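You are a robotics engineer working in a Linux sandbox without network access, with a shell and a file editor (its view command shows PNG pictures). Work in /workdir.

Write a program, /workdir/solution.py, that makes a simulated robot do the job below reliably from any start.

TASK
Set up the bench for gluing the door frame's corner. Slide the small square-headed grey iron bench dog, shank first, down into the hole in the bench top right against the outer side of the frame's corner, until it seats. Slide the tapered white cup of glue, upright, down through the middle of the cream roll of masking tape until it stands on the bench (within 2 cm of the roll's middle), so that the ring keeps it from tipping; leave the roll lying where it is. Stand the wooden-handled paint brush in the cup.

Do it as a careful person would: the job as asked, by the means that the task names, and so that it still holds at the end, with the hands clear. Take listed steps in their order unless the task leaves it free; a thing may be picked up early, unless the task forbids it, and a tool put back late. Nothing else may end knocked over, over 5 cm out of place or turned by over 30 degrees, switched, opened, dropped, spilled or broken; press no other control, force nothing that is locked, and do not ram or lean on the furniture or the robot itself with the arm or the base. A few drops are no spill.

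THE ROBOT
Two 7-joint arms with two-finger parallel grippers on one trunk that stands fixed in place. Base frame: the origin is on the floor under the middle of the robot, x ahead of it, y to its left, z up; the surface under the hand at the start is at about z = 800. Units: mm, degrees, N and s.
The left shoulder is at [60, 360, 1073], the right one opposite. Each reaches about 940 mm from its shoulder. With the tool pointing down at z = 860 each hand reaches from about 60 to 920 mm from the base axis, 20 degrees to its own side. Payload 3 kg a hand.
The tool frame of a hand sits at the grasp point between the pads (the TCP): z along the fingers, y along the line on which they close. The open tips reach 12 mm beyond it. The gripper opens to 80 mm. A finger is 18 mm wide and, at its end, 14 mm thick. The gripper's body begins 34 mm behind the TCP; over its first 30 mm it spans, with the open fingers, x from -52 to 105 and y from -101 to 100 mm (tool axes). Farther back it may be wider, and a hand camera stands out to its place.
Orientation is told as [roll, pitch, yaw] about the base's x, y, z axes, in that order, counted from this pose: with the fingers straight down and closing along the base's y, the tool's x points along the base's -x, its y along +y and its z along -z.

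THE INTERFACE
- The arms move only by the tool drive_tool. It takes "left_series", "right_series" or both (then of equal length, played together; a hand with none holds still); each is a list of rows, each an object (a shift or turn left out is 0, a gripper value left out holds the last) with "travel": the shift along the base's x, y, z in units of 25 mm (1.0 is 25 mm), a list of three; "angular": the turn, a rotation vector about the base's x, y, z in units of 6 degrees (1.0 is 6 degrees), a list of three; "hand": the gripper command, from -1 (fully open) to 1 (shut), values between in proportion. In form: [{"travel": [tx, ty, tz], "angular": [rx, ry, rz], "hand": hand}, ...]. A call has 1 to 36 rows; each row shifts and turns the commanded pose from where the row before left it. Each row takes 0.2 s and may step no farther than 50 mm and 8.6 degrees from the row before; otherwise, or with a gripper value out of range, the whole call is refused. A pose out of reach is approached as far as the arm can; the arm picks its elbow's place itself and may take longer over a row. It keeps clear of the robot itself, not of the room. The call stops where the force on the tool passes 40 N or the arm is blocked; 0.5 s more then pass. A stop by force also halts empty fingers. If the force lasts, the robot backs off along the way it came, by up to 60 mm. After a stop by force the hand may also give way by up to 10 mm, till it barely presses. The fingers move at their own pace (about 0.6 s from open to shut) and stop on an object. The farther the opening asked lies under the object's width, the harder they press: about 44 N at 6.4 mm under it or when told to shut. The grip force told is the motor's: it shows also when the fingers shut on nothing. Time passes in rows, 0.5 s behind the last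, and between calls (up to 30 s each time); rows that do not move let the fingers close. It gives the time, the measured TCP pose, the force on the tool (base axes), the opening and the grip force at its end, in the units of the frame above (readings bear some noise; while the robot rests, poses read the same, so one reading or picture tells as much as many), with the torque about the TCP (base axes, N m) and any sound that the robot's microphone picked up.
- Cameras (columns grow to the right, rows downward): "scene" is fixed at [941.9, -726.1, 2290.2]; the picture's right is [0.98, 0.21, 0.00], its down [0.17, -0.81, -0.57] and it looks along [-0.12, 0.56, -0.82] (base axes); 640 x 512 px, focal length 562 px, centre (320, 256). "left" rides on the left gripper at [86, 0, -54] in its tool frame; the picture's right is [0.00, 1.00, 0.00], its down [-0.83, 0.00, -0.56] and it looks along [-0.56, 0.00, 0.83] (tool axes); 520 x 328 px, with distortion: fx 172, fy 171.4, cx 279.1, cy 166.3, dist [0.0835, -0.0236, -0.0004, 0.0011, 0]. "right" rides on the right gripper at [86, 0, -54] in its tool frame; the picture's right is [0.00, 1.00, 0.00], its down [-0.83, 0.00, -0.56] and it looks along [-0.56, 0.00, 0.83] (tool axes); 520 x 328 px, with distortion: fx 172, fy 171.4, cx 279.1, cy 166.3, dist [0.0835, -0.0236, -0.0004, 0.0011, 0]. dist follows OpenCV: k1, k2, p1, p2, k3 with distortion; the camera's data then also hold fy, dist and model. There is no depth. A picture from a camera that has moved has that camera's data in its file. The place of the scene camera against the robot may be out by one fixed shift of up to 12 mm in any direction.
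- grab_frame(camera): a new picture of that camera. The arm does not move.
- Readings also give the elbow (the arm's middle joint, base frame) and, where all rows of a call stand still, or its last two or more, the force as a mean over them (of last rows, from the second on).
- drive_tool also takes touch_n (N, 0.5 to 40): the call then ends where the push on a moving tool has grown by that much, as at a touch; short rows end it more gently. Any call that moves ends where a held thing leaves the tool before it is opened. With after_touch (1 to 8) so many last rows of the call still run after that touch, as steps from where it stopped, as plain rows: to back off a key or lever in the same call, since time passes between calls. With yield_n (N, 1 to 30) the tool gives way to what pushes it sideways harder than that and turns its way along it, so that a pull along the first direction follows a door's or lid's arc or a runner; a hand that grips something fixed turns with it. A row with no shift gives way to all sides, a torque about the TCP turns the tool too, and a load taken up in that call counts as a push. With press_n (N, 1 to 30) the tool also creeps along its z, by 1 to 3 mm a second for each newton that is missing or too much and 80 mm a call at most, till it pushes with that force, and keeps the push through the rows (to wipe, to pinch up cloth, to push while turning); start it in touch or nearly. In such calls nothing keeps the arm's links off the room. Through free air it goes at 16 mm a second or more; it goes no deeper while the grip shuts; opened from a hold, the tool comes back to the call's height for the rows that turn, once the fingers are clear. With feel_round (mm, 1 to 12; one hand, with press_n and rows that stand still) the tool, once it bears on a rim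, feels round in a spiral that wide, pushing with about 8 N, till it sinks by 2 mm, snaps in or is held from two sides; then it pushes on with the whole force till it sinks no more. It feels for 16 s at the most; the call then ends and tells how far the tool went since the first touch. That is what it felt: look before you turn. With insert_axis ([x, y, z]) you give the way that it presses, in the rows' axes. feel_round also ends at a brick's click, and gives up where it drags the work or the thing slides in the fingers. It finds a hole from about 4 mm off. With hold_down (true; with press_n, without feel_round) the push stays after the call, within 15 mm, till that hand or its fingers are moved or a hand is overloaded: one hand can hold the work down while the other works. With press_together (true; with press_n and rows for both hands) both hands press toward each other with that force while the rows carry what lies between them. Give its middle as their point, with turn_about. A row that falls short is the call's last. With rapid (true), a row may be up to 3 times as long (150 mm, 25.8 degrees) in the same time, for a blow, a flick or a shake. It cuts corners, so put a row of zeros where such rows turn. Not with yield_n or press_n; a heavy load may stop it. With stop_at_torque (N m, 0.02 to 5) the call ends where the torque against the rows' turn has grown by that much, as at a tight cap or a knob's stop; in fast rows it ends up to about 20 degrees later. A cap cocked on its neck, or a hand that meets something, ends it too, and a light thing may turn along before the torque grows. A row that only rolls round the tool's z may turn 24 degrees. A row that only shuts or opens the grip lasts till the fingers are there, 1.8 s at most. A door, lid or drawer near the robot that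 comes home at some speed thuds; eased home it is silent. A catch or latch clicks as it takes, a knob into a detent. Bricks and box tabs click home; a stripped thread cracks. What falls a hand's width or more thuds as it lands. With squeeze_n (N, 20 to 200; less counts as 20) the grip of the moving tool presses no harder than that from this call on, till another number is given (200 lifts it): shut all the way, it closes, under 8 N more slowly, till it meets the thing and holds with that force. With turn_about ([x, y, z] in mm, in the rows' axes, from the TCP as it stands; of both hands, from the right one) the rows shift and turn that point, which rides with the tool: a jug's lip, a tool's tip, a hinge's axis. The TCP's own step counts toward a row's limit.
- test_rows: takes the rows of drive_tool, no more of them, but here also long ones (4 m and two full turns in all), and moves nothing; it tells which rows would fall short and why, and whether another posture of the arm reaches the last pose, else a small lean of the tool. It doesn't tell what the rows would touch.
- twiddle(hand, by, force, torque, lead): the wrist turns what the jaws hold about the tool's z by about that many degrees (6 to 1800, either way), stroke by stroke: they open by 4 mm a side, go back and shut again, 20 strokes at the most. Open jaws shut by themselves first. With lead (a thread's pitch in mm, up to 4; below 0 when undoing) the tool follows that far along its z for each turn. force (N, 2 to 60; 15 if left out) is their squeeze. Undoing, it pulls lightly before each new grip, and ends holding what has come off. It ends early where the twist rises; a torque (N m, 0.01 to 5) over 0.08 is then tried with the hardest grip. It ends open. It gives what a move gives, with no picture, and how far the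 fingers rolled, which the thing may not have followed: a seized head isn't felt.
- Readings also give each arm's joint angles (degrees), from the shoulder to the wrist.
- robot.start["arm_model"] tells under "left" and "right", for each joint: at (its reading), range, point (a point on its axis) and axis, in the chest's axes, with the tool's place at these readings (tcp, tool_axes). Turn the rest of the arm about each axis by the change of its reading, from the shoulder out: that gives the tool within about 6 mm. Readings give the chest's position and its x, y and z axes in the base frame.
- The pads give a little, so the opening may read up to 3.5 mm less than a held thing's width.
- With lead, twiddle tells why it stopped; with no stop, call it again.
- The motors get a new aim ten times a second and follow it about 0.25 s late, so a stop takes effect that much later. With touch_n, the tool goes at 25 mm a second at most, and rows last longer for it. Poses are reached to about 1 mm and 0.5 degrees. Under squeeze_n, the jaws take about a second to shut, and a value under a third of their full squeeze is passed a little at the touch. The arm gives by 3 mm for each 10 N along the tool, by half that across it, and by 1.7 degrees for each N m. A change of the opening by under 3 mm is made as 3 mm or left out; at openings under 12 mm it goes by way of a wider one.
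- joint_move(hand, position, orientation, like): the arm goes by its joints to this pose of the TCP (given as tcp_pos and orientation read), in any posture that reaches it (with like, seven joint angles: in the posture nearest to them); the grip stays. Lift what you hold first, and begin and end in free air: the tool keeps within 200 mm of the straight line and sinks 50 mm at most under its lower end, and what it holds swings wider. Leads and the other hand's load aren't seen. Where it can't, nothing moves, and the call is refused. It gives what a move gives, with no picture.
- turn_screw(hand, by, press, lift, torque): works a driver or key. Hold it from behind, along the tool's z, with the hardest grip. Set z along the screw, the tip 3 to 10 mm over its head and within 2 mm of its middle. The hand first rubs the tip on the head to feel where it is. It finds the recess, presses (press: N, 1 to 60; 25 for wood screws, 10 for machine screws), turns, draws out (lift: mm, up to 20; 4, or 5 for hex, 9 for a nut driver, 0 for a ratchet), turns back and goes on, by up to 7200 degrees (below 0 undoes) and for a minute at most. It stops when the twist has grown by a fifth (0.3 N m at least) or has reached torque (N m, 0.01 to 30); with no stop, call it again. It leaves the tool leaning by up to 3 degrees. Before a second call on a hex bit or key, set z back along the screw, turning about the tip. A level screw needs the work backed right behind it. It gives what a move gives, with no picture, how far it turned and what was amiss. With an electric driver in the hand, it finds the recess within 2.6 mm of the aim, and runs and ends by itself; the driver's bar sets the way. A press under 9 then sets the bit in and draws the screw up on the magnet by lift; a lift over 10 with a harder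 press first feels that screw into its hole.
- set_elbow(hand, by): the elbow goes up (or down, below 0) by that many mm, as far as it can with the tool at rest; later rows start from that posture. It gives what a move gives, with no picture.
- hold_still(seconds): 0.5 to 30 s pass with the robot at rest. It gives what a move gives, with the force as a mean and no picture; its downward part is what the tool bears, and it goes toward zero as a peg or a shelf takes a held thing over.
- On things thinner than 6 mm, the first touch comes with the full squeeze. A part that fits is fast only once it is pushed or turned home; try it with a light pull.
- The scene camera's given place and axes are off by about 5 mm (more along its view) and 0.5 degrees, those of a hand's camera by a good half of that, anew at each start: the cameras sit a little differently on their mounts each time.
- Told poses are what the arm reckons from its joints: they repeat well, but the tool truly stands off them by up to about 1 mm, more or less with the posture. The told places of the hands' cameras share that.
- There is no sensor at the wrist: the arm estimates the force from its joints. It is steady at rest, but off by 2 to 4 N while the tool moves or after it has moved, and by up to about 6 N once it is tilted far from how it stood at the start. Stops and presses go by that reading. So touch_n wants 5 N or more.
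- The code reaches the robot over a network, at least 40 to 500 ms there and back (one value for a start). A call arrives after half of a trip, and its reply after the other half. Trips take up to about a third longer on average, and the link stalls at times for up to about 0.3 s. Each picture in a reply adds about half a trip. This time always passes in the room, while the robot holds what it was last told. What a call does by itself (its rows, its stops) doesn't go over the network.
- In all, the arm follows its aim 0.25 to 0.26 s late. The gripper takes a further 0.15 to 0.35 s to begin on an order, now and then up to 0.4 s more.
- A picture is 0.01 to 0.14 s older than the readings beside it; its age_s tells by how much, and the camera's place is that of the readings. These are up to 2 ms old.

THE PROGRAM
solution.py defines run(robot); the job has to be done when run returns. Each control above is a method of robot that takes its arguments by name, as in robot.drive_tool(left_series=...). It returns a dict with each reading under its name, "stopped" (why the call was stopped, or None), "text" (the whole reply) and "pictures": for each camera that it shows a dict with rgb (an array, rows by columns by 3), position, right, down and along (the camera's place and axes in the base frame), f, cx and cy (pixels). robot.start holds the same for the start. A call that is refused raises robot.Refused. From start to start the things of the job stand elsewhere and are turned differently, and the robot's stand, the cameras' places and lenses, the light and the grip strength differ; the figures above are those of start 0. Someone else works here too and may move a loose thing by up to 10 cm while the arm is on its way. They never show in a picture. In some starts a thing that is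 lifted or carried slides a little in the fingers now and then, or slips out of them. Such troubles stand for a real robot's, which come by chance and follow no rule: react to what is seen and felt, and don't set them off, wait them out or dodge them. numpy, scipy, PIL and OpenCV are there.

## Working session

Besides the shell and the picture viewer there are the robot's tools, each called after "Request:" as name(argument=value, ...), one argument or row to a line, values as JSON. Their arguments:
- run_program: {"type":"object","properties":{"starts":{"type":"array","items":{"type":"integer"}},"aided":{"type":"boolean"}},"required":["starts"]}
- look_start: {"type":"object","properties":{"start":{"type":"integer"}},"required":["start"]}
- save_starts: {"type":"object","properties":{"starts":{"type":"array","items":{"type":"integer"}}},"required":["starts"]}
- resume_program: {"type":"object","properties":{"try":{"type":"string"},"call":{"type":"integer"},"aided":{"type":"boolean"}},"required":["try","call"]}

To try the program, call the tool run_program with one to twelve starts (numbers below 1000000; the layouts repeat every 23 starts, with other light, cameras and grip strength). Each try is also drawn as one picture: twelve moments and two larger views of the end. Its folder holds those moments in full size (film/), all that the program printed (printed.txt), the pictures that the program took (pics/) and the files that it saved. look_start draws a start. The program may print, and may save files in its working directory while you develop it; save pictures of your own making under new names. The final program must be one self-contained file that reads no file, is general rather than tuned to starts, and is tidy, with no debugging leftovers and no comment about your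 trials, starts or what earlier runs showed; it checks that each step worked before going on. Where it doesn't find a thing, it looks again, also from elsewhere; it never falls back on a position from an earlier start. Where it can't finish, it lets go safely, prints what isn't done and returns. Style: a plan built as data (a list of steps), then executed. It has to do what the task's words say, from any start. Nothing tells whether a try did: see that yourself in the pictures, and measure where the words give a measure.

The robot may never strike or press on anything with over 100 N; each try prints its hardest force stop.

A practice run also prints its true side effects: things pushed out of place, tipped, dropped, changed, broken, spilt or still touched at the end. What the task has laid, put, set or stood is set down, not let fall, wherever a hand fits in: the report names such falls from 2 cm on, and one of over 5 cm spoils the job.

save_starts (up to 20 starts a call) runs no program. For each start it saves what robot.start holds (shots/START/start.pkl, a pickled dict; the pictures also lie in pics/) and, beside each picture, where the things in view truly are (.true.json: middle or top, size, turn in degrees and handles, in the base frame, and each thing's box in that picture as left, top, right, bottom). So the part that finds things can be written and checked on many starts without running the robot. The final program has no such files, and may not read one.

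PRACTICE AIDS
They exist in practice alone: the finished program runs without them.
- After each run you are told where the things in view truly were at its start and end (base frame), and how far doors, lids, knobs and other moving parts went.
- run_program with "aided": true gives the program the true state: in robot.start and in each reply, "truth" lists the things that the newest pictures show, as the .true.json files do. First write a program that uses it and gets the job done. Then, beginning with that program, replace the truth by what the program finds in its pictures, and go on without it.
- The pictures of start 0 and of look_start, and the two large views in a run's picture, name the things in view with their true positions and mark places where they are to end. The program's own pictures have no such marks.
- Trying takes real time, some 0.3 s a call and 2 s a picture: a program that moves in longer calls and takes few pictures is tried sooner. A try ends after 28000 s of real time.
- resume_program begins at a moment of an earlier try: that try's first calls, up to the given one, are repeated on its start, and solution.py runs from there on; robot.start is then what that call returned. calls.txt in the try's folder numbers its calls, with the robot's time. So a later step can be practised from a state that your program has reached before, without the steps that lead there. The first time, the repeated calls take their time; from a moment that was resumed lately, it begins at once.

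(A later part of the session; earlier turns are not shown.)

```bash
cd /workdir; sed -n 1,520p solution.py
```

```text
"""Set up the bench for gluing: seat the bench dog, stand the cup in the tape roll, stand the brush in the cup.

Lengths are in mm and angles in degrees, in the robot's base frame unless said otherwise.
"""
from collections import Counter
from contextlib import suppress
from dataclasses import dataclass, replace
from itertools import product
from typing import Callable

import cv2
import numpy as np
from scipy.optimize import least_squares
from scipy.spatial.transform import Rotation

BENCH = 800.0
WORK_AREA = ((170.0, 1050.0), (-750.0, 750.0))
X, Y, Z = np.eye(3)


class Setback(Exception):
    """A step did not work out; it may be tried afresh."""


class OutOfReach(Setback):
    """No posture of the arm reaches a pose."""


class DeadEnd(Setback):
    """A thing is seen from nowhere or out of both hands' reach, so a further try is of no use."""


# ---------------------------------------------------------------- geometry

def turn(vector):
    """The rotation matrix of a rotation vector."""
    return Rotation.from_rotvec(vector, degrees=True).as_matrix()


def turn_between(first, second):
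    """The rotation vector that takes one orientation to another."""
    return Rotation.from_matrix(second @ first.T).as_rotvec(degrees=True)


def norm(vector):
    return np.linalg.norm(vector, axis=-1)


def wrap(angle):
    return (angle + 180) % 360 - 180


def bearing(vector):
    return np.degrees(np.arctan2(vector[1], vector[0]))


def heading(angle):
    angle = np.radians(angle)
    return np.stack([np.cos(angle), np.sin(angle), 0 * angle], -1)


@dataclass
class Pose:
    p: np.ndarray
    R: np.ndarray

    def __matmul__(self, other):
        return Pose(self.p + self.R @ other.p, self.R @ other.R)

    def __call__(self, points):
        return np.asarray(points, float) @ self.R.T + self.p

    def inverse(self):
        return Pose(-self.R.T @ self.p, self.R.T)

    def shifted(self, by):
        return Pose(self.p + by, self.R)

    def at_height(self, z):
        return self.shifted((z - self.p[2]) * Z)

    def toward(self, other, share):
        return Pose(self.p + share * (other.p - self.p), turn(share * turn_between(self.R, other.R)) @ self.R)


def on_bench(x, y, yaw=0.0):
    return Pose(np.array([x, y, BENCH]), turn(yaw * Z))


TOOL_DOWN = np.diag([-1.0, 1.0, -1.0])


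def pointing(yaw, lean=0.0):
    """A tool orientation: fingers down, the camera facing along yaw; a positive lean raises the camera."""
    return turn(yaw * Z) @ turn(lean * Y) @ TOOL_DOWN


# ---------------------------------------------------------------- pictures

class View:
    """A picture of a hand's camera, with the fingers masked out."""

    def __init__(self, picture, mount_error, tool, opening):
        axes = np.array([picture["right"], picture["down"], picture["along"]]).T
        self.told = Pose(np.array(picture["position"], float), Rotation.from_matrix(axes).as_matrix())
        self.mount_error, self.tool = mount_error, tool
        self.focal = np.array([picture["f"], picture["fy"]])
        self.centre = np.array([picture["cx"], picture["cy"]]) - 0.5
        self.distortion = picture["dist"]
        self.colour = cv2.GaussianBlur(picture["rgb"].astype(np.float32), (0, 0), 0.7)
        self.clear = np.zeros(self.colour.shape[:2], np.float32)
        self.clear[3:-3, 3:-3] = 1
        for part in gripper_hulls(opening):
            cv2.fillConvexPoly(self.clear, cv2.convexHull(self.pixels(tool(part)).astype(np.int32)), 0)

    @property
    def camera(self):
        return self.told @ Pose(self.mount_error[:3], turn(self.mount_error[3:]))

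    def pixels(self, points):
        x, y, z = np.moveaxis(self.camera.inverse()(points), -1, 0)
        z = np.maximum(z, np.hypot(x, y) / 2 + 1e-6)
        x, y = x / z, y / z
        k1, k2, p1, p2, k3 = self.distortion
        r2 = x * x + y * y
        gain = 1 + r2 * (k1 + r2 * (k2 + r2 * k3))
        return np.stack([x * gain + 2 * p1 * x * y + p2 * (r2 + 2 * x * x),
                         y * gain + 2 * p2 * x * y + p1 * (r2 + 2 * y * y)], -1) * self.focal + self.centre

    def colours(self, points):
        return sample(self.colour, self.pixels(points)[None])[0] + 5

    def from_above(self, z, step):
        """The picture laid onto a level plane: the plane's points, their colours and which are in the clear."""
        span = 1.6 * (self.camera.p[2] - BENCH)
        xs, ys = (np.arange(max(low, at - span), min(high, at + span), step)
                  for at, (low, high) in zip(self.camera.p, WORK_AREA))
        points = np.stack(np.meshgrid(xs, ys, [z], indexing="ij"), -1)[:, :, 0]
        pixels = self.pixels(points)
        return points, sample(self.colour, pixels), sample(self.clear, pixels) > 0.99


def sample(image, pixels):
    return cv2.remap(image, pixels.astype(np.float32), None, cv2.INTER_LINEAR)


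def warmth(colours):
    return np.log(colours[..., 0] / colours[..., 2])


def lightness(colours):
    return np.log(colours.mean(-1))


def gripper_hulls(opening):
    """Convex bodies, in tool axes, that cover what the camera sees of the gripper."""
    def slab(x, near, far, z):
        return [(a, b, z) for a in (-x, x) for b in (near, far)]
    inner = opening / 2 - 2
    finger = [slab(12, inner, inner + 17, 14) + slab(12, inner, inner + 19, -8),
              slab(12, inner + 4, inner + 19, -8) + slab(17, inner + 6, inner + 44, -36)]
    return [np.array(part) * (1, side, 1) for part in finger for side in (-1, 1)] + \
           [np.array(slab(26, y, y + 30, -30) + slab(26, y, y + 30, -56)) for y in range(-105, 100, 30)]


# ---------------------------------------------------------------- finding things by their outlines

@dataclass
class Outline:
    """Points along edges of a thing, in its own frame, and the edge's direction at each."""
    points: np.ndarray
    along: np.ndarray

    def __add__(self, other):
        return Outline(np.r_[self.points, other.points], np.r_[self.along, other.along])

    def rounded(self, radius, eye):
        """Where the edge appears from the eye if it is rounded off. The outline has to run counterclockwise."""
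        sight = eye - self.points
        aside = np.cross(self.along, sight) * np.sign(sight[:, 2:])
        return Outline(self.points + radius * (aside / norm(aside)[:, None] - np.cross(self.along, Z)), self.along)


def polyline(corners, heights, spacing=2.5):
    corners = np.c_[corners, np.broadcast_to(heights, len(corners))]
    points, along = [], []
    for start, end in zip(corners, corners[1:]):
        count = max(round(norm(end - start) / spacing), 1)
        shares = (np.arange(count) + 0.5) / count
        for share in shares[1:-1] if count > 5 else shares:
            points.append(start + share * (end - start))
            along.append((end - start) / norm(end - start))
    return Outline(np.array(points), np.array(along))


def rectangle(x0, x1, width, height):
    return polyline([(x0, -width / 2), (x1, -width / 2), (x1, width / 2), (x0, width / 2), (x0, -width / 2)], height)


def square(side, height):
    return rectangle(-side / 2, side / 2, side, height)


def box_edges(side, low, high):
    posts = [polyline([corner, corner], (low, high)) for corner in product((-side / 2, side / 2), repeat=2)]
    return sum(posts, square(side, low) + square(side, high))


def circle(radius, height, start=0, end=360):
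    angles = np.arange(start, end, 7.5)
    return Outline(radius * heading(angles) + height * Z, heading(angles + 90))


@dataclass
class Block:
    """The room that a thing takes up, in its own frame: a rectangle grown by a radius, up to a height."""
    low: tuple
    high: tuple
    radius: float
    top: float

    def sideways(self, points):
        """How far the points are from it, seen from above; below 0 inside."""
        outside = np.maximum(self.low - points[..., :2], points[..., :2] - self.high)
        return norm(np.maximum(outside, 0)) + np.minimum(outside.max(-1), 0) - self.radius

    def points(self):
        xs = np.linspace(self.low[0], self.high[0], 2 + int(self.high[0] - self.low[0]) // 40)
        core = np.array([(x, y, z) for x in xs for y in (self.low[1], self.high[1]) for z in (0, self.top)])
        return np.unique((core[:, None] + self.radius * heading(np.arange(0, 360, 30))).reshape(-1, 3), axis=0)


@dataclass(eq=False)
class Shape:
    """A thing as it rests on the bench. It is searched by its level outlines and measured by its silhouette."""
    name: str
    block: Block
    outlines: tuple = ()
    yaws: range = range(1)
    has_its_colours: Callable = None
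    silhouette: Callable = None
    step: float = 2.0
    tolerance: float = 1.0

    def seen_from(self, eye):
        return [self.silhouette(eye)] if self.silhouette else self.outlines


@dataclass
class Sighting:
    shape: Shape
    pose: Pose
    support: float = 1.0

    @property
    def yaw(self):
        return bearing(self.pose.R @ X)

    @property
    def tilt(self):
        return np.degrees(np.arccos(min(self.pose.R[2, 2], 1)))

    @property
    def middle(self):
        block = self.shape.block
        return self.pose(np.r_[np.add(block.low, block.high), block.top] / 2)

    def apart(self, other):
        return norm(self.middle[:2] - other.middle[:2])


def edge_field(colours, clear):
    """Per point the direction of the edge there, by its double angle; near length 1 where the edge is distinct."""
    tone = cv2.GaussianBlur(np.log(colours + 15), (0, 0), 0.6)
    dx, dy = np.gradient(tone, axis=(0, 1))
    field = np.stack([(dx * dx - dy * dy).mean(-1), (2 * dx * dy).mean(-1)], -1)
    field = cv2.GaussianBlur(field, (0, 0), 0.6)
    return field / (norm(field) + 0.03 ** 2)[..., None] * cv2.erode(clear.astype(np.float32), None)[..., None]


def candidates(view, shape, count):
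    """The poses on the bench at which the shape's outlines best match the picture's edges."""
    radius = int(max(norm(outline.points[:, :2]).max() for outline in shape.outlines) / shape.step) + 2
    fields = []
    for outline in shape.outlines:
        points, colours, clear = view.from_above(BENCH + outline.points[0, 2], shape.step)
        fields.append(np.pad(edge_field(colours, clear), ((radius, radius), (radius, radius), (0, 0))))
    rows, columns = clear.shape
    best, best_yaw = np.zeros((2, rows, columns), np.float32)
    for yaw in shape.yaws:
        score = np.zeros((rows, columns), np.float32)
        for outline, field in zip(shape.outlines, fields):
            cells = np.rint(outline.points @ turn(yaw * Z).T / shape.step).astype(int) + radius
            double = 2 * np.radians(bearing(outline.along.T) + yaw + 90)
            kernel = np.zeros((2 * radius + 1, 2 * radius + 1, 2), np.float32)
            np.add.at(kernel, (cells[:, 0], cells[:, 1]), np.c_[np.cos(double), np.sin(double)])
            score += cv2.matchTemplate(field, kernel, cv2.TM_CCORR) / len(cells) / len(fields)
        best_yaw[score > best] = yaw
        best = np.maximum(best, score)
    peaks = np.argwhere((best == cv2.dilate(best, np.ones((9, 9)))) & (best > 0.2))
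    poses = (on_bench(*points[i, j, :2], best_yaw[i, j]) for i, j in sorted(peaks, key=lambda at: -best[tuple(at)])[:60])
    return [pose for pose in poses if shape.has_its_colours(view, pose)][:count]


class Edges:
    """The edges that a view shows across the points of an outline, within some pixels' reach.

    seen tells which points are in the clear, good which of them have a distinct edge that runs the right way.
    """

    def __init__(self, view, outline, pose, reach):
        pixels = view.pixels(pose(outline.points))
        along = view.pixels(pose(outline.points + outline.along)) - pixels
        along /= norm(along)[:, None] + 1e-9
        across = along[:, ::-1] * (1, -1)
        offsets = np.arange(-reach - 1, reach + 1.1, 0.5)
        line = pixels[:, None] + offsets[:, None] * across[:, None]
        left, middle, right = (sample(view.colour, line + side * along[:, None]) for side in (-1, 0, 1))
        profile = (left + middle + right) / 3
        slope = norm(profile[:, 2:] - profile[:, :-2])
        crest = (slope[:, 1:-1] >= slope[:, :-2]) & (slope[:, 1:-1] > slope[:, 2:])
        peak = 1 + np.argmax(crest * np.sqrt(slope[:, 1:-1]) * np.exp(-(offsets[2:-2] / reach) ** 2), 1)
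        every = np.arange(len(peak))
        before, at, after = (slope[every, peak + k] for k in (-1, 0, 1))
        offset = offsets[peak + 1] + 0.25 * np.clip((before - after) / (before - 2 * at + after - 1e-6), -1, 1)
        distinct = (at > 2.0 + 0.025 * norm(profile[every, peak + 1])) & (at > norm(right - left)[every, peak + 1])
        self.seen = sample(view.clear, line).min(1) > 0.99
        self.good = good = self.seen & distinct & crest[every, peak - 1]
        self.view, self.points, self.across = view, outline.points[good], across[good]
        self.found = pixels[good] + offset[good, None] * self.across

    def misses(self, pose):
        return np.sum((self.view.pixels(pose(self.points)) - self.found) * self.across, 1)

    def hits(self, pose, tolerance):
        slack = np.maximum(0.8, tolerance * self.view.focal[0] / norm(pose(self.points) - self.view.camera.p))
        return np.sum(np.abs(self.misses(pose)) < slack)

    def chances(self):
        return max(self.seen.sum(), 0.6 * len(self.seen))


def fit(views, shape, place, spread, reaches=(5, 3, 2)):
    """Adjust some values until the outlines lie on the edges in all views.

    place(values) gives the thing's pose; spread tells how far each value is likely to be from 0.
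    Returns the values and the share of the outlines that an edge supports.
    """
    def residuals(values):
        pose = place(values)
        miss = np.concatenate([edges.misses(pose) for row in table for edges in row])
        return np.r_[miss / np.hypot(1, miss / (reach / 4)) ** 0.8, values / spread]

    values = np.zeros(len(spread))
    for reach in reaches:
        pose = place(values)
        table = [[Edges(view, outline, pose, reach) for outline in shape.seen_from(pose.inverse()(view.camera.p))]
                 for view in views]
        values = least_squares(residuals, values, x_scale=spread, method="lm", ftol=1e-4).x
    pose = place(values)
    return values, np.mean([sum(edges.hits(pose, shape.tolerance) for edges in column)
                            / sum(edges.chances() for edges in column) for column in zip(*table)])


def slid(pose, values):
    """The pose, moved in the bench's plane by (x, y, yaw)."""
    return Pose(pose.p + (values[0], values[1], 0), turn(values[2] * Z) @ pose.R)


def refine(views, shape, guess, reaches=(5, 3, 2)):
    spread = np.array([10, 10, 10 if len(shape.yaws) > 1 else 0.01])
    values, support = fit(views, shape, lambda values: slid(guess, values), spread, reaches)
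    return Sighting(shape, slid(guess, values), support)


def sightings(view, shapes, least=0.5):
    """All that the picture shows of these shapes, the best supported first."""
    found = [refine([view], shape, guess) for shape in shapes for guess in candidates(view, shape, 3)]
    return sorted((one for one in found if one.support >= least), key=lambda one: -one.support)


def best_tilted(views, shape, poses):
    """The best supported sighting near any of the poses, with its tilt and height measured too."""
    def rough_support(pose):
        edges = Edges(views[0], shape.silhouette(pose.inverse()(views[0].camera.p)), pose, 3)
        return edges.hits(pose, 2.0) / edges.chances()

    def measured(guess):
        def place(values):
            return Pose(guess.p + values[:3], guess.R @ turn(values[3:]))

        values, support = fit(views, shape, place, np.array([5, 5, 2, 4, 4, 8]))
        return Sighting(shape, place(values), support)

    return max(map(measured, sorted(poses, key=rough_support)[-25:]), key=lambda one: one.support)


def blue_thing(view):
    """The bluest thing that stands below the camera, as something to keep clear of; None if there is none."""
    points, colours, clear = view.from_above(BENCH + 50, 2.0)
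    blueness = np.median(warmth(colours[clear] + 10)) - warmth(colours + 10)
    blue = clear & (blueness > 0.27) & (colours[..., 2] > 45) & (norm(points[..., :2] - view.camera.p[:2]) < 330)
    count, labels = cv2.connectedComponents(cv2.dilate(blue.astype(np.uint8), np.ones((15, 15))))
    blobs = [blue & (labels == label) for label in range(1, count)]
    blobs = [blob for blob in blobs if np.sum(blueness[blob] > 0.5) > 40]
    if not blobs:
        return None
    middle, size, yaw = cv2.minAreaRect(points[max(blobs, key=np.sum)][:, :2].astype(np.float32))
    half = np.array(size) / 2
    return Sighting(Shape("tape measure", Block(-half, half, 0, 70)), on_bench(*middle, yaw))

# ---------------------------------------------------------------- the things on the bench

def patch(x, y, z, length, width):
    """Some points on a level surface of a thing."""
    return np.array([(x + a * length / 2, y + b * width / 2, z) for a in (-1, 0, 1) for b in (-1, 0, 1)])


def colour_at(view, points):
    return np.median(view.colours(points), 0)


def lighter(view, points, than):
    return lightness(colour_at(view, points)) - lightness(colour_at(view, than))


def against_bench(view, points):
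    """How much lighter the points are than most of the picture."""
    return lightness(colour_at(view, points)) - np.log(np.median(view.colour[:200:4, ::4]) + 5)


def is_frame(view, pose):
    brink, side = (pose(patch(FRAME_NEAR + x, 0, FRAME_TOP, 3, 140)) for x in (7, -6))
    return lighter(view, brink, side) > 0.15 and lighter(view, brink, pose(patch(60, 0, FRAME_TOP, 20, 140))) > -0.2


def is_iron(face, surround):
    def test(view, pose):
        colours = view.colours(pose(face))
        light = lightness(colours)
        return (light.std() < 0.09 and warmth(colours.mean(0)) < 0.42 and 55 < colours.mean() < 200
                and light.mean() > np.percentile(lightness(view.colours(pose(surround.points))), 20) + 0.15)
    return test


def is_white_cup(view, pose):
    """White below the rim, and as white farther down wherever the outer wall hides the glue."""
    wall, glue, eye = pose(circle(36, 62).points), circle(20, 32).points, pose.inverse()(view.camera.p)
    hidden = glue[norm((glue + (eye - glue) * (75 - 32) / (eye[2] - 32))[:, :2]) > 42]
    return (warmth(colour_at(view, wall)) < 0.36 and against_bench(view, wall) > 0.12
            and (len(hidden) < 12 or lighter(view, pose(hidden), wall) > -0.3))


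def is_dark_pot(view, pose):
    return against_bench(view, pose(circle(25, 60).points)) < -0.3


def is_cream_roll(view, pose):
    return lighter(view, pose(circle(49, 25).points), pose(circle(72, 25).points)) > 0.25


def is_wooden_handle(view, pose):
    handle = pose(np.r_[patch(-35, 0, 14, 40, 12), patch(35, 0, 14, 24, 16)])
    return (min(lighter(view, handle, pose(patch(-10, y, 11, 70, 6))) for y in (-27, 27)) > 0.05
            and lighter(view, handle, pose(patch(120, 0, 12, 24, 24))) > 0.4)


def round_block(radius, top):
    return Block((0, 0), (0, 0), radius, top)


# The frame's corner has its origin in the dog hole, with x toward the frame.
FRAME_NEAR, FRAME_FAR, FRAME_END, FRAME_TOP = 16.0, 152.0, 88.0, 44.0
CORNER = Shape("frame", Block((FRAME_NEAR, -900), (700, FRAME_END), 0, FRAME_TOP),
               (polyline([(FRAME_NEAR, -200), (FRAME_NEAR, FRAME_END)], FRAME_TOP, 5),
                polyline([(FRAME_NEAR, FRAME_END), (FRAME_FAR, FRAME_END)], FRAME_TOP, 5), square(21.5, 0)),
               range(-8, 9, 2), is_frame)

SHANK, DOG_TOP = 40.0, 74.7
DOG_EDGES = box_edges(27.7, SHANK, DOG_TOP) + box_edges(19.2, 0, SHANK)
UPTURNED_TOPS = square(19.2, DOG_TOP), square(27.7, DOG_TOP - SHANK)


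def dog_silhouette(eye):
    """Those of the dog's edges that it does not hide itself."""
    sight = eye - DOG_EDGES.points
    rays = DOG_EDGES.points + np.arange(2, 70, 3)[:, None, None] * sight / norm(sight)[:, None]
    half = np.where(rays[..., 2] > SHANK, 13.7, 9.45) * (np.abs(rays[..., 2] - DOG_TOP / 2) < 37.2)
    shown = (np.abs(rays[..., :2]).max(-1) >= half).all(0)
    return Outline(DOG_EDGES.points[shown], DOG_EDGES.along[shown])


def upturned_silhouette(eye):
    """From high up the level edges stand out; from the side it takes all of them."""
    if eye[2] > 170:
        return UPTURNED_TOPS[0] + UPTURNED_TOPS[1]
    upright = dog_silhouette(DOG_TOP * Z - eye)
    return Outline(DOG_TOP * Z - upright.points, upright.along)


def against_frame(yaw, tilt):
    """The dog's pose, in the axes of the frame's corner, when it has toppled against the frame's side."""
    R = turn(yaw * Z) @ turn(tilt * Y)
    x, _, z = R @ DOG_EDGES.points.T
    return Pose(np.array([FRAME_NEAR - x[z - z.min() < FRAME_TOP + 1].max(), 0, -z.min()]), R)


def cocked(yaw, direction, tilt):
    """The dog's pose, in the same axes, when it has tipped in a direction with an edge of its foot in the hole."""
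    return Pose(Z - 7 * heading(direction), turn(tilt * heading(direction + 90)) @ turn(yaw * Z))


AGAINST_FRAME = [against_frame(yaw, tilt) for yaw in range(-36, 37, 12) for tilt in range(15, 70, 6)]
COCKED = [cocked(yaw, direction, tilt).shifted((x, y, 0)) for yaw in range(-36, 37, 18)
          for direction in range(-120, 121, 30) for tilt in range(8, 33, 6) for x, y in product((-2, 2), repeat=2)]

DOG = Shape("bench dog", Block((-14, -14), (14, 14), 0, 75), (square(27.7, DOG_TOP),),
            range(-45, 45, 6), is_iron(patch(0, 0, 75, 16, 16), square(38, 75)), step=1.5)
LYING_DOG = Shape("bench dog", Block((-17.5, -14), (57.5, 14), 0, 28),
                  (rectangle(-17.5, 17.2, 27.7, 27.5), rectangle(17.5, 57.5, 19.2, 23.3)),
```

```bash
cd /workdir; sed -n 520,970p solution.py
```

```text
                  (rectangle(-17.5, 17.2, 27.7, 27.5), rectangle(17.5, 57.5, 19.2, 23.3)),
                  range(0, 360, 8), is_iron(patch(0, 0, 28, 20, 16), rectangle(-24, 64, 40, 28)))
UPTURNED_DOG = replace(DOG, outlines=UPTURNED_TOPS, silhouette=upturned_silhouette,
                       has_its_colours=is_iron(patch(0, 0, 75, 10, 10), square(27, 75)))
LEANING_DOG = replace(DOG, silhouette=dog_silhouette)

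CUP_FLOOR = 7.0
CUP_BASE, CUP_RIM, CUP_HEIGHT = 30.3, 38.9, 76.2


def cup_silhouette(eye):
    def radius(z):
        return CUP_BASE + (CUP_RIM - CUP_BASE) * z / CUP_HEIGHT

    half = np.degrees(np.arccos(min(radius(eye[2]) / norm(eye[:2]), 1)))
    ends = bearing(eye) - half, bearing(eye) + half
    outline = circle(CUP_RIM, CUP_HEIGHT, *(ends if eye[2] < CUP_HEIGHT else ()))
    if half > 40:
        outline += circle(CUP_BASE, 0, *ends)
        for end in ends:
            outline += polyline([radius(z) * heading(end)[:2] for z in (0, 70)], (0, 70), 6)
    return outline


CUP = Shape("cup", round_block(39, 75), (circle(CUP_RIM, CUP_HEIGHT),), has_its_colours=is_white_cup,
            silhouette=cup_silhouette, tolerance=1.6)
ROLL = Shape("tape roll", round_block(57, 26), (circle(56.7, 26), circle(38.4, 26)), has_its_colours=is_cream_roll,
             tolerance=1.5)
POT = Shape("water pot", round_block(40, 95), (circle(34.5, 95),), has_its_colours=is_dark_pot, tolerance=2.0)

# The brush has its origin under the handle's waist, with x toward the bristles.
BRUSH_SIDE = np.array([(-76.3, 0), (-72, 9.8), (-65, 13.3), (-58, 14.5), (-48, 15.5), (-39, 15.5), (-28, 14.4), (-13, 12),
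                       (-1, 10.4), (8, 10.1), (17, 12.1), (27, 16.9), (39, 21.5), (54, 24.2), (92, 23.7)])
BRUSH_EDGE = np.r_[BRUSH_SIDE[::-1], BRUSH_SIDE[1:] * (1, -1)]
BRUSH_TOP = polyline(BRUSH_EDGE, np.interp(BRUSH_EDGE[:, 0], (39, 54), (9.8, 11.7)), 4)
BRUSH_HANDLE = polyline(BRUSH_EDGE[1:-1], 8.5, 4)
FERRULE_ENDS = polyline([(54, -19), (54, 19)], 17.5, 3) + polyline([(91.3, -19), (91.3, 19)], 17.5, 3)
BRUSH_TIP = np.array([146.0, 0.0, 8.5])
BRUSH_LEAN = 21.0
BRUSH = Shape("brush", Block((-76, -25), (146, 25), 0, 17), (polyline(BRUSH_EDGE, 11, 4),), range(0, 360, 4),
              is_wooden_handle, lambda eye: BRUSH_TOP.rounded(5.5, eye) + FERRULE_ENDS, step=3.0, tolerance=1.7)


def propped_up(tilt):
    """The brush's pose, from lying flat, when one of its ends is raised and the other stays on the bench."""
    low_end = (BRUSH_TIP[0] if tilt > 0 else BRUSH_SIDE[0, 0]) * X
    return Pose(low_end - turn(tilt * Y) @ low_end, turn(tilt * Y))


SEATED_DOG = replace(DOG, block=replace(DOG.block, top=75 - SHANK), outlines=(square(27.7, DOG_TOP - SHANK),))
CUP_IN_ROLL = replace(CUP, silhouette=None)
ROLL_ROUND_CUP = replace(ROLL, outlines=ROLL.outlines[:1])
STANDING_BRUSH = Shape("brush", round_block(75, 230), silhouette=lambda eye: BRUSH_HANDLE.rounded(7, eye), tolerance=1.5)

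SHAPES = {"tape roll": (ROLL,), "cup": (CUP,), "water pot": (POT,), "brush": (BRUSH,),
          "bench dog": (DOG, LYING_DOG, UPTURNED_DOG)}


@dataclass(eq=False)
class Grip:
    """A way to hold a thing: the tool in the thing's frame, the jaws' opening before they shut and after."""
    tool: Pose
    opening: float
    width: float
    cost: float = 0.0


def grip_from_above(x, z, yaw, lean, width, cost=0.0, play=26):
    return Grip(Pose(np.array([x, 0.0, z]), pointing(yaw, lean)), min(width + play, 80), width, cost)


def pinch_of_wall(side, lean):
    at = np.array([0, 35.5 * side, 60 + (lean / 20) ** 2])
    return Grip(Pose(at, turn(-8 * side * X) @ pointing(0, lean)), 30, 4, abs(lean) / 60)


# The grips by which a thing can be put where it belongs, or tipped over on the way there.
GRIPS = {
    DOG: [grip_from_above(0, 66, 0, lean, 28) for lean in (5, 0, 12)],
    LYING_DOG: [grip_from_above(0, 17, 180, 45, 28), grip_from_above(0, 17, 0, -15, 28, 0.3)],
    UPTURNED_DOG: [grip_from_above(-3, 52, 0, -45, 19), grip_from_above(-3, 52, 180, 75, 19, 0.3)],
    LEANING_DOG: [grip_from_above(0, z, 0, lean, 28) for z in (60, 67) for lean in (0, -15, -30, -45)],
    CUP: [pinch_of_wall(side, lean) for side in (1, -1) for lean in (0, 20, -20, -35)],
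    BRUSH: [grip_from_above(0, 15, 180, 15, 23), grip_from_above(0, 14.5, 180, 5, 23, 0.1),
            grip_from_above(0, 14.5, 0, -10, 23, 0.3)],
}
# Further grips, good only for shifting a thing to a freer spot.
SHIFTING_GRIPS = {
    LYING_DOG: [grip_from_above(x, z, yaw, 0, width, cost + 2 / play, play) for yaw in (0, 180) for play in (26, 10)
                for x, z, width, cost in ((5, 22, 28, 0), (5, 29, 28, 0.6), (32, 19, 19, 0.3))]
    + [grip_from_above(3, z, yaw, 0, 28, z / 25, 24) for yaw in (25, -25, 155, -155) for z in (22, 29)]
    + [grip_from_above(20, 18, yaw, lean, 75, 0.8) for yaw in (90, -90) for lean in (0, 20)],
    UPTURNED_DOG: [grip_from_above(0, 66, 0, 0, 19)],
    LEANING_DOG: [grip_from_above(0, z, 0, lean, 28, 0.3, 12) for z in (60, 67) for lean in (0, -20, -40, -60)],
    BRUSH: [grip_from_above(x, 14.5, yaw, 0, width, 0.3) for x, width in ((-38, 30), (75, 50)) for yaw in (0, 180)],
}
# The least turn about its own z axis after which a thing looks the same.
SYMMETRY = {DOG: 90, UPTURNED_DOG: 90, LEANING_DOG: 90, CUP: 30}


# ---------------------------------------------------------------- arms

def hand_points(opening):
    """Points on the outside of the fingers, the gripper, its camera and the wrist, in tool axes."""
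    def box(xs, ys, zs):
        return [(x, side * y, z) for x in xs for y in ys for z in zs for side in (-1, 1)]
    jaw = opening / 2
    flank = [box((-10.5, 10.5), (jaw + y,), (z,)) for y, z in ((19, -8), (22, -14), (24, -20), (25, -28))]
    return np.array(box((-9, 9), (jaw, jaw + 14), (12, -1)) + sum(flank, [])
                    + box((-22, 22), (12, 42, 72, 102), (-34,)) + box((-52, 78, 108), (15,), (-50, -85))
                    + box((-45, 45), (15, 45), (-110, -180, -260)))


def raised(pose, level):
    """The tool pose, raised as far as it takes to have all of the hand above a level."""
    return pose.shifted(max(level - pose(hand_points(80))[:, 2].min(), 0) * Z)


class Joints:
    """An arm's kinematics, for choosing postures that are well inside the joints' ranges."""

    EASY = np.array([0.0, 0.0, 0.0, 120.0, 0.0, 60.0, -45.0])
    PULL = np.array([0.5, 0.15, 0.5, 0.05, 0.15, 0.05, 0.03])

    def __init__(self, start, side):
        model = start["arm_model"][side]
        chest = Pose(np.array(start["chest position"]), np.array(start["chest axes"]).T)
        self.zero = np.array(model["at"])
        self.low, self.high = np.array(model["range"]).T
        self.points = chest(model["point"])
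        self.axes = np.array(model["axis"]) @ chest.R.T
        self.axes /= norm(self.axes)[:, None]
        self.tool = chest @ Pose(np.array(model["tcp"]), np.array(model["tool_axes"]).T)
        self.postures = {}

    def forward(self, angles):
        link = Pose(np.zeros(3), np.eye(3))
        points, axes = [], []
        for R, point, axis in zip(turn(self.axes * (angles - self.zero)[:, None]), self.points, self.axes):
            points.append(link(point))
            axes.append(link.R @ axis)
            link = link @ Pose(point - R @ point, R)
        return link @ self.tool, np.array(points), np.array(axes)

    def solve(self, goal, angles):
        """Joint angles near the given ones that put the tool at the goal, or None."""
        low, high = self.low + 6, self.high - 6
        for round_ in range(40):
            tool, points, axes = self.forward(angles)
            error = np.r_[(goal.p - tool.p) / 300, np.radians(turn_between(tool.R, goal.R))]
            if round_ >= 12 and norm(error) < 0.003:
                return angles if points[3, 2] > BENCH + 240 else None
            jacobian = np.r_[np.cross(axes, tool.p - points).T / 300, axes.T]
            freedom = np.clip(np.minimum(angles - low, high - angles) / 15, 0.02, 1)
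            inverse = (jacobian * freedom).T @ np.linalg.inv((jacobian * freedom) @ jacobian.T + 1e-3 * np.eye(6))
            step = inverse @ error
            if round_ < 12:
                step += (np.eye(7) - inverse @ jacobian) @ (self.PULL * np.radians(self.EASY - angles))
            angles = np.clip(angles + np.degrees(step) * min(1, 0.5 / np.abs(step).max()), low, high)
        return None

    def strain(self, angles):
        """0 for an easy posture; more near a joint's end, with the arm stretched or twisted, the wrist straight."""
        if angles is None:
            return np.inf
        room = np.r_[np.minimum(angles - self.low, self.high - angles), angles[3] - 30, angles[5] + 10]
        return np.sum(np.maximum(1 - room / 25, 0) ** 2) + ((angles[0] - angles[2]) / 200) ** 2 + (angles[6] / 400) ** 2

    def strain_along(self, poses, angles):
        worst = 0.0
        for pose in poses:
            before, angles = angles, self.solve(pose, angles)
            if angles is None or np.abs(angles - before).max() > 70:
                return np.inf
            worst = max(worst, self.strain(angles))
        return worst

    def posture(self, goal):
        """The easiest joint angles for a tool pose, or None."""
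        key = tuple(np.r_[goal.p, 100 * goal.R.ravel()].round())
        if key not in self.postures:
            found = [self.solve(goal, np.r_[self.EASY[:6], roll]) for roll in (-45.0, -160.0, 70.0)]
            self.postures[key] = min(found, key=self.strain)
        return self.postures[key]


class Arm:
    """One arm with its gripper and camera. Both arms share the dict of the newest readings."""

    def __init__(self, robot, side, readings):
        self.robot, self.side, self.readings = robot, side, readings
        self.joints = Joints(robot.start, side)
        self.mount_error = np.zeros(6)
        picture = robot.start["pictures"][side]
        self.mount = self.pose.inverse() @ View(picture, self.mount_error, self.pose, self.opening).camera

    def read(self, name):
        return np.array(self.readings[f"{self.side}_{name}"], float)

    @property
    def pose(self):
        return Pose(self.read("tcp_pos"),
                    Rotation.from_euler("xyz", self.read("orientation"), degrees=True).as_matrix() @ TOOL_DOWN)

    @property
    def opening(self):
        return float(self.read("grip_width"))

    def drive(self, rows, **options):
        """Play rows; tell why they were stopped, if they were."""
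        for first in range(0, len(rows), 36):
            self.readings.update(self.robot.drive_tool(**{f"{self.side}_series": rows[first:first + 36]}, **options))
            if self.readings["stopped"]:
                break
        return self.readings["stopped"]

    def rows(self, poses, speed, spin):
        rows, last = [], self.pose
        for pose in poses:
            shift, rotation = pose.p - last.p, turn_between(last.R, pose.R)
            count = int(np.ceil(max(norm(shift) / speed, norm(rotation) / spin, 0.01) / 0.2))
            rows += [{"travel": (shift / count / 25).tolist(), "angular": (rotation / count / 6).tolist()}] * count
            last = pose
        return rows

    def move(self, *poses, speed=150, spin=40, slack=6):
        """Go through the poses on straight lines, in free air, to within slack of the last."""
        if stopped := self.drive(self.rows(poses, speed, spin)):
            raise Setback(f"the {self.side} hand was {stopped}")
        if norm(self.pose.p - poses[-1].p) > slack or norm(turn_between(self.pose.R, poses[-1].R)) > slack / 1.5:
            raise Setback(f"the {self.side} hand fell short of its goal")

    def feel(self, pose, speed=20, force=6):
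        """Go toward the pose until something is touched; tell whether it was."""
        return bool(self.drive(self.rows([pose], speed, 10), touch_n=force))

    def grip(self, opening):
        self.drive([{"hand": 1 - opening / 40}])

    def rise(self, level):
        if raised(self.pose, level).p[2] > self.pose.p[2] + 3:
            self.move(raised(self.pose, level), slack=25)

    def aloft(self, pose, level):
        """The pose, taken far above the level and with the wrist drawn in to within easy reach."""
        outward = (pose(-215 * Z) - self.joints.points[1]) * (1, 1, 0)
        return raised(pose, level + 90).shifted(-outward * max(1 - 650 / norm(outward), 0))

    def change_posture(self, goal, angles, level, splits=2):
        """Go by the joints to a pose aloft; if the robot finds no way there, by way of the posture in between."""
        orientation = Rotation.from_matrix(goal.R @ TOOL_DOWN).as_euler("xyz", degrees=True)
        try:
            self.readings.update(self.robot.joint_move(hand=self.side, position=goal.p.tolist(),
                                                       orientation=orientation.tolist(), like=angles.tolist()))
        except self.robot.Refused:
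            if not splits:
                raise
            between = (self.read("joint angles") + angles) / 2
            self.change_posture(self.aloft(self.joints.forward(between)[0], level), between, level, splits - 1)
            self.change_posture(goal, angles, level, splits - 1)

    def travel(self, goal, angles, level):
        """Take the empty hand to the goal, into the posture given, by a way that is all above the level."""
        self.rise(level)
        if np.abs(angles - self.read("joint angles")).max() > 35:
            self.move(self.aloft(self.pose, level), slack=40)
            self.change_posture(self.aloft(goal, level), angles, level)
        self.move(raised(goal, level), goal)

    def viewpoint(self, target, yaw, lean, distance):
        """The tool pose from which the camera has the target in its open view."""
        camera = Pose(np.zeros(3), pointing(yaw, lean)) @ self.mount
        return Pose(target - camera(distance * np.array([0, -0.14, 0.99])), pointing(yaw, lean))

    def look(self):
        self.readings.update(self.robot.hold_still(seconds=0.5))
        picture = self.robot.grab_frame(camera=self.side)["pictures"][self.side]
        return View(picture, self.mount_error, self.pose, self.opening)

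    def sees_all_at_rest(self):
        tones = np.array([lightness(cv2.blur(self.look().colour, (5, 5)) + 15) for _ in range(3)])
        tones -= np.median(tones, (1, 2), keepdims=True)
        return np.sum(np.ptp(tones, axis=0) > 0.2) < 200

# ---------------------------------------------------------------- room on the bench, and ways across it

@dataclass(eq=False)
class Target:
    """Where a thing is to go: its foot (in its own frame) onto a point, tipped from level about its y axis.

    The hand comes in from the side by approach, and needs the reach to draw back along its fingers by withdrawal.
    """
    point: np.ndarray
    foot: np.ndarray = (0, 0, 0)
    tip: float = 0.0
    square_with: float = None
    approach: np.ndarray = (0, 0, 0)
    withdrawal: float = 0.0
    cost: float = 0.0

    def swings(self, yaw):
        """The turns about the vertical that may be made on the way."""
        if self.square_with is None:
            return range(-240, 241, 30) if self.tip else range(-120, 121, 30)
        return wrap(4 * (self.square_with - yaw)) / 4 + np.arange(-180, 181, 90)


@dataclass(eq=False)
class Transfer:
    """One way to take a thing from where it is to a target."""
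    thing: Sighting
    grip: Grip
    target: Target
    swing: float
    arm: Arm = None
    angles: np.ndarray = None

    @property
    def pick(self):
        return self.thing.pose @ self.grip.tool

    def turned(self, share):
        """The thing's orientation after a share of the way."""
        levelled = self.thing.pose.toward(on_bench(0, 0, self.thing.yaw), share)
        return turn(share * self.swing * Z) @ levelled.R @ turn(share * self.target.tip * Y)

    @property
    def goal(self):
        return Pose(self.target.point - self.turned(1) @ self.target.foot, self.turned(1))

    @property
    def place(self):
        return self.goal @ self.grip.tool

    @property
    def leave(self):
        return self.place.shifted(-self.target.withdrawal * self.place.R @ Z)


@dataclass
class Holding:
    """The transfer under way, and the route by which the thing was carried."""
    transfer: Transfer
    trail: list


class Bench:
    """What has been seen on the bench, by name, and how often each grip has missed since the last one held."""

    CLEARANCE = 28.0

    def __init__(self):
        self.things = {}
        self.misses = Counter()

    def note(self, sighting):
        self.things[sighting.shape.name] = sighting
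        return sighting

    def around(self, points, but=None):
        """For each thing: how far the points are from it sideways, and the height of its top."""
        return [(thing.shape.block.sideways(thing.pose.inverse()(points)), BENCH + thing.shape.block.top)
                for name, thing in self.things.items() if name != but]

    def gap(self, points, but=None):
        return min((np.maximum(side, points[..., 2] - top).min() for side, top in self.around(points, but)),
                   default=np.inf)

    def crowding(self, points, but):
        """The cost of having these points so near other things."""
        gap = self.gap(points, but)
        if gap < -3 or points[:, 2].min() < BENCH - 1:
            return np.inf
        return max(1 - gap / 25, 0) ** 2 + max(1 - gap / 4, 0)

    def is_near(self, name, other):
        return {name, other} <= set(self.things) and norm((self.things[name].pose.p - self.things[other].pose.p)) < 70

    def safe_level(self):
        """A height that is well above everything."""
        return BENCH + 25 + max([POT.block.top] + [thing.shape.block.top for thing in self.things.values()])

    def route(self, transfer):
        """The tool's poses from over the pick to over the place: round other things, else over them."""
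        grip, name = transfer.grip, transfer.thing.shape.name
        load = grip.tool.inverse()(transfer.thing.shape.block.points())
        points = np.r_[load, hand_points(grip.width)]
        start, end = transfer.pick.p * (1, 1, 0), (transfer.place.p + transfer.target.approach) * (1, 1, 0)
        shares = np.linspace(0, 1, 15)
        orientations = np.array([transfer.turned(min(share / 0.72, 1)) @ grip.tool.R for share in shares])
        aside = heading(bearing(end - start) + 90) * np.sin(np.pi * shares)[:, None]
        routes = []
        for bow in (0, 40, -40, 80, -80, 140, -140):
            track = start + shares[:, None] * (end - start) + bow * aside
            cloud = track[:, None] + points @ orientations.transpose(0, 2, 1)
            floor, nearness = np.full(cloud.shape[:2], BENCH), 0
            for side, top in self.around(cloud, name):
                floor = np.maximum(floor, top * (side < min(12, side[0, :len(load)].min() - 2)))
                nearness += np.maximum(60 - side[:, :len(load)].min(1), 0).mean()
            heights = (floor - cloud[..., 2]).max(1) + self.CLEARANCE
            heights = np.maximum(heights, np.r_[heights[1:], 0])
            heights = np.minimum(np.maximum.accumulate(heights), np.maximum.accumulate(heights[::-1])[::-1])
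            cost = norm(np.diff(track, axis=0)).sum() + 4 * heights.mean() + 3 * nearness
            routes.append((cost, [Pose(p + z * Z, R) for p, z, R in zip(track, heights, orientations)]))
        return min(routes, key=lambda route: route[0])[1]

    def transfers(self, thing, grips, targets):
        """The transfers for which the hand has room at both ends, with their costs, the cheapest first."""
        options = []
        for yaw in range(0, 360, SYMMETRY.get(thing.shape, 360)):
            alike = replace(thing, pose=thing.pose @ Pose(np.zeros(3), turn(yaw * Z)))
            for grip in grips:
                hand = hand_points(grip.opening)
                at_pick = (grip.cost + 0.4 * max(self.misses[grip] - 1, 0)
                           + self.crowding((alike.pose @ grip.tool)(hand), thing.shape.name))
                for target in targets if at_pick < np.inf else ():
                    for swing in target.swings(alike.yaw):
                        transfer = Transfer(alike, grip, target, swing)
                        at_place = target.cost + self.crowding(transfer.place(hand), thing.shape.name)
                        options.append((at_pick + at_place + abs(swing) / 500, transfer))
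        return sorted((option for option in options if option[0] < np.inf), key=lambda option: option[0])

    def best_transfer(self, thing, grips, targets, arms, limit):
        """The transfer with most room and least strain for one of the arms; None if all cost more than the limit."""
        best, lowest = None, limit
        for cost, transfer in self.transfers(thing, grips, targets):
            for rank, arm in enumerate(arms):
                joints, total = arm.joints, cost + 0.3 * rank
                if total > lowest - 0.1 or total + joints.strain(joints.posture(transfer.place)) > lowest:
                    continue
                angles = joints.posture(transfer.pick)
                total += joints.strain(angles)
                if total < lowest:
                    total += joints.strain_along(self.route(transfer) + [transfer.place, transfer.leave], angles)
                if total < lowest:
                    best, lowest = replace(transfer, arm=arm, angles=angles), total
        return best

    def free_spots(self, thing, foot=(0, 0, 0), tip=0, least=0):
        """Targets in the open middle of the bench, at least so far from the thing."""
        hole = self.things["frame"].pose.p
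        spots = [np.array([x, hole[1] + y, BENCH]) for x in (440, 490) for y in range(-270, 420, 45)]
        targets = [Target(spot, foot, tip, cost=norm(spot - thing.pose.p) / 600
                          + max(1 - self.gap(spot[None], thing.shape.name) / 150, 0) * 3)
                   for spot in spots if norm(spot - thing.pose.p) >= least]
        return sorted(targets, key=lambda target: target.cost)[:4]

# ---------------------------------------------------------------- the job

PARKED = {"left": Pose(np.array([380.0, 680.0, 1150.0]), pointing(45)),
          "right": Pose(np.array([380.0, -600.0, 1150.0]), pointing(-40))}
```

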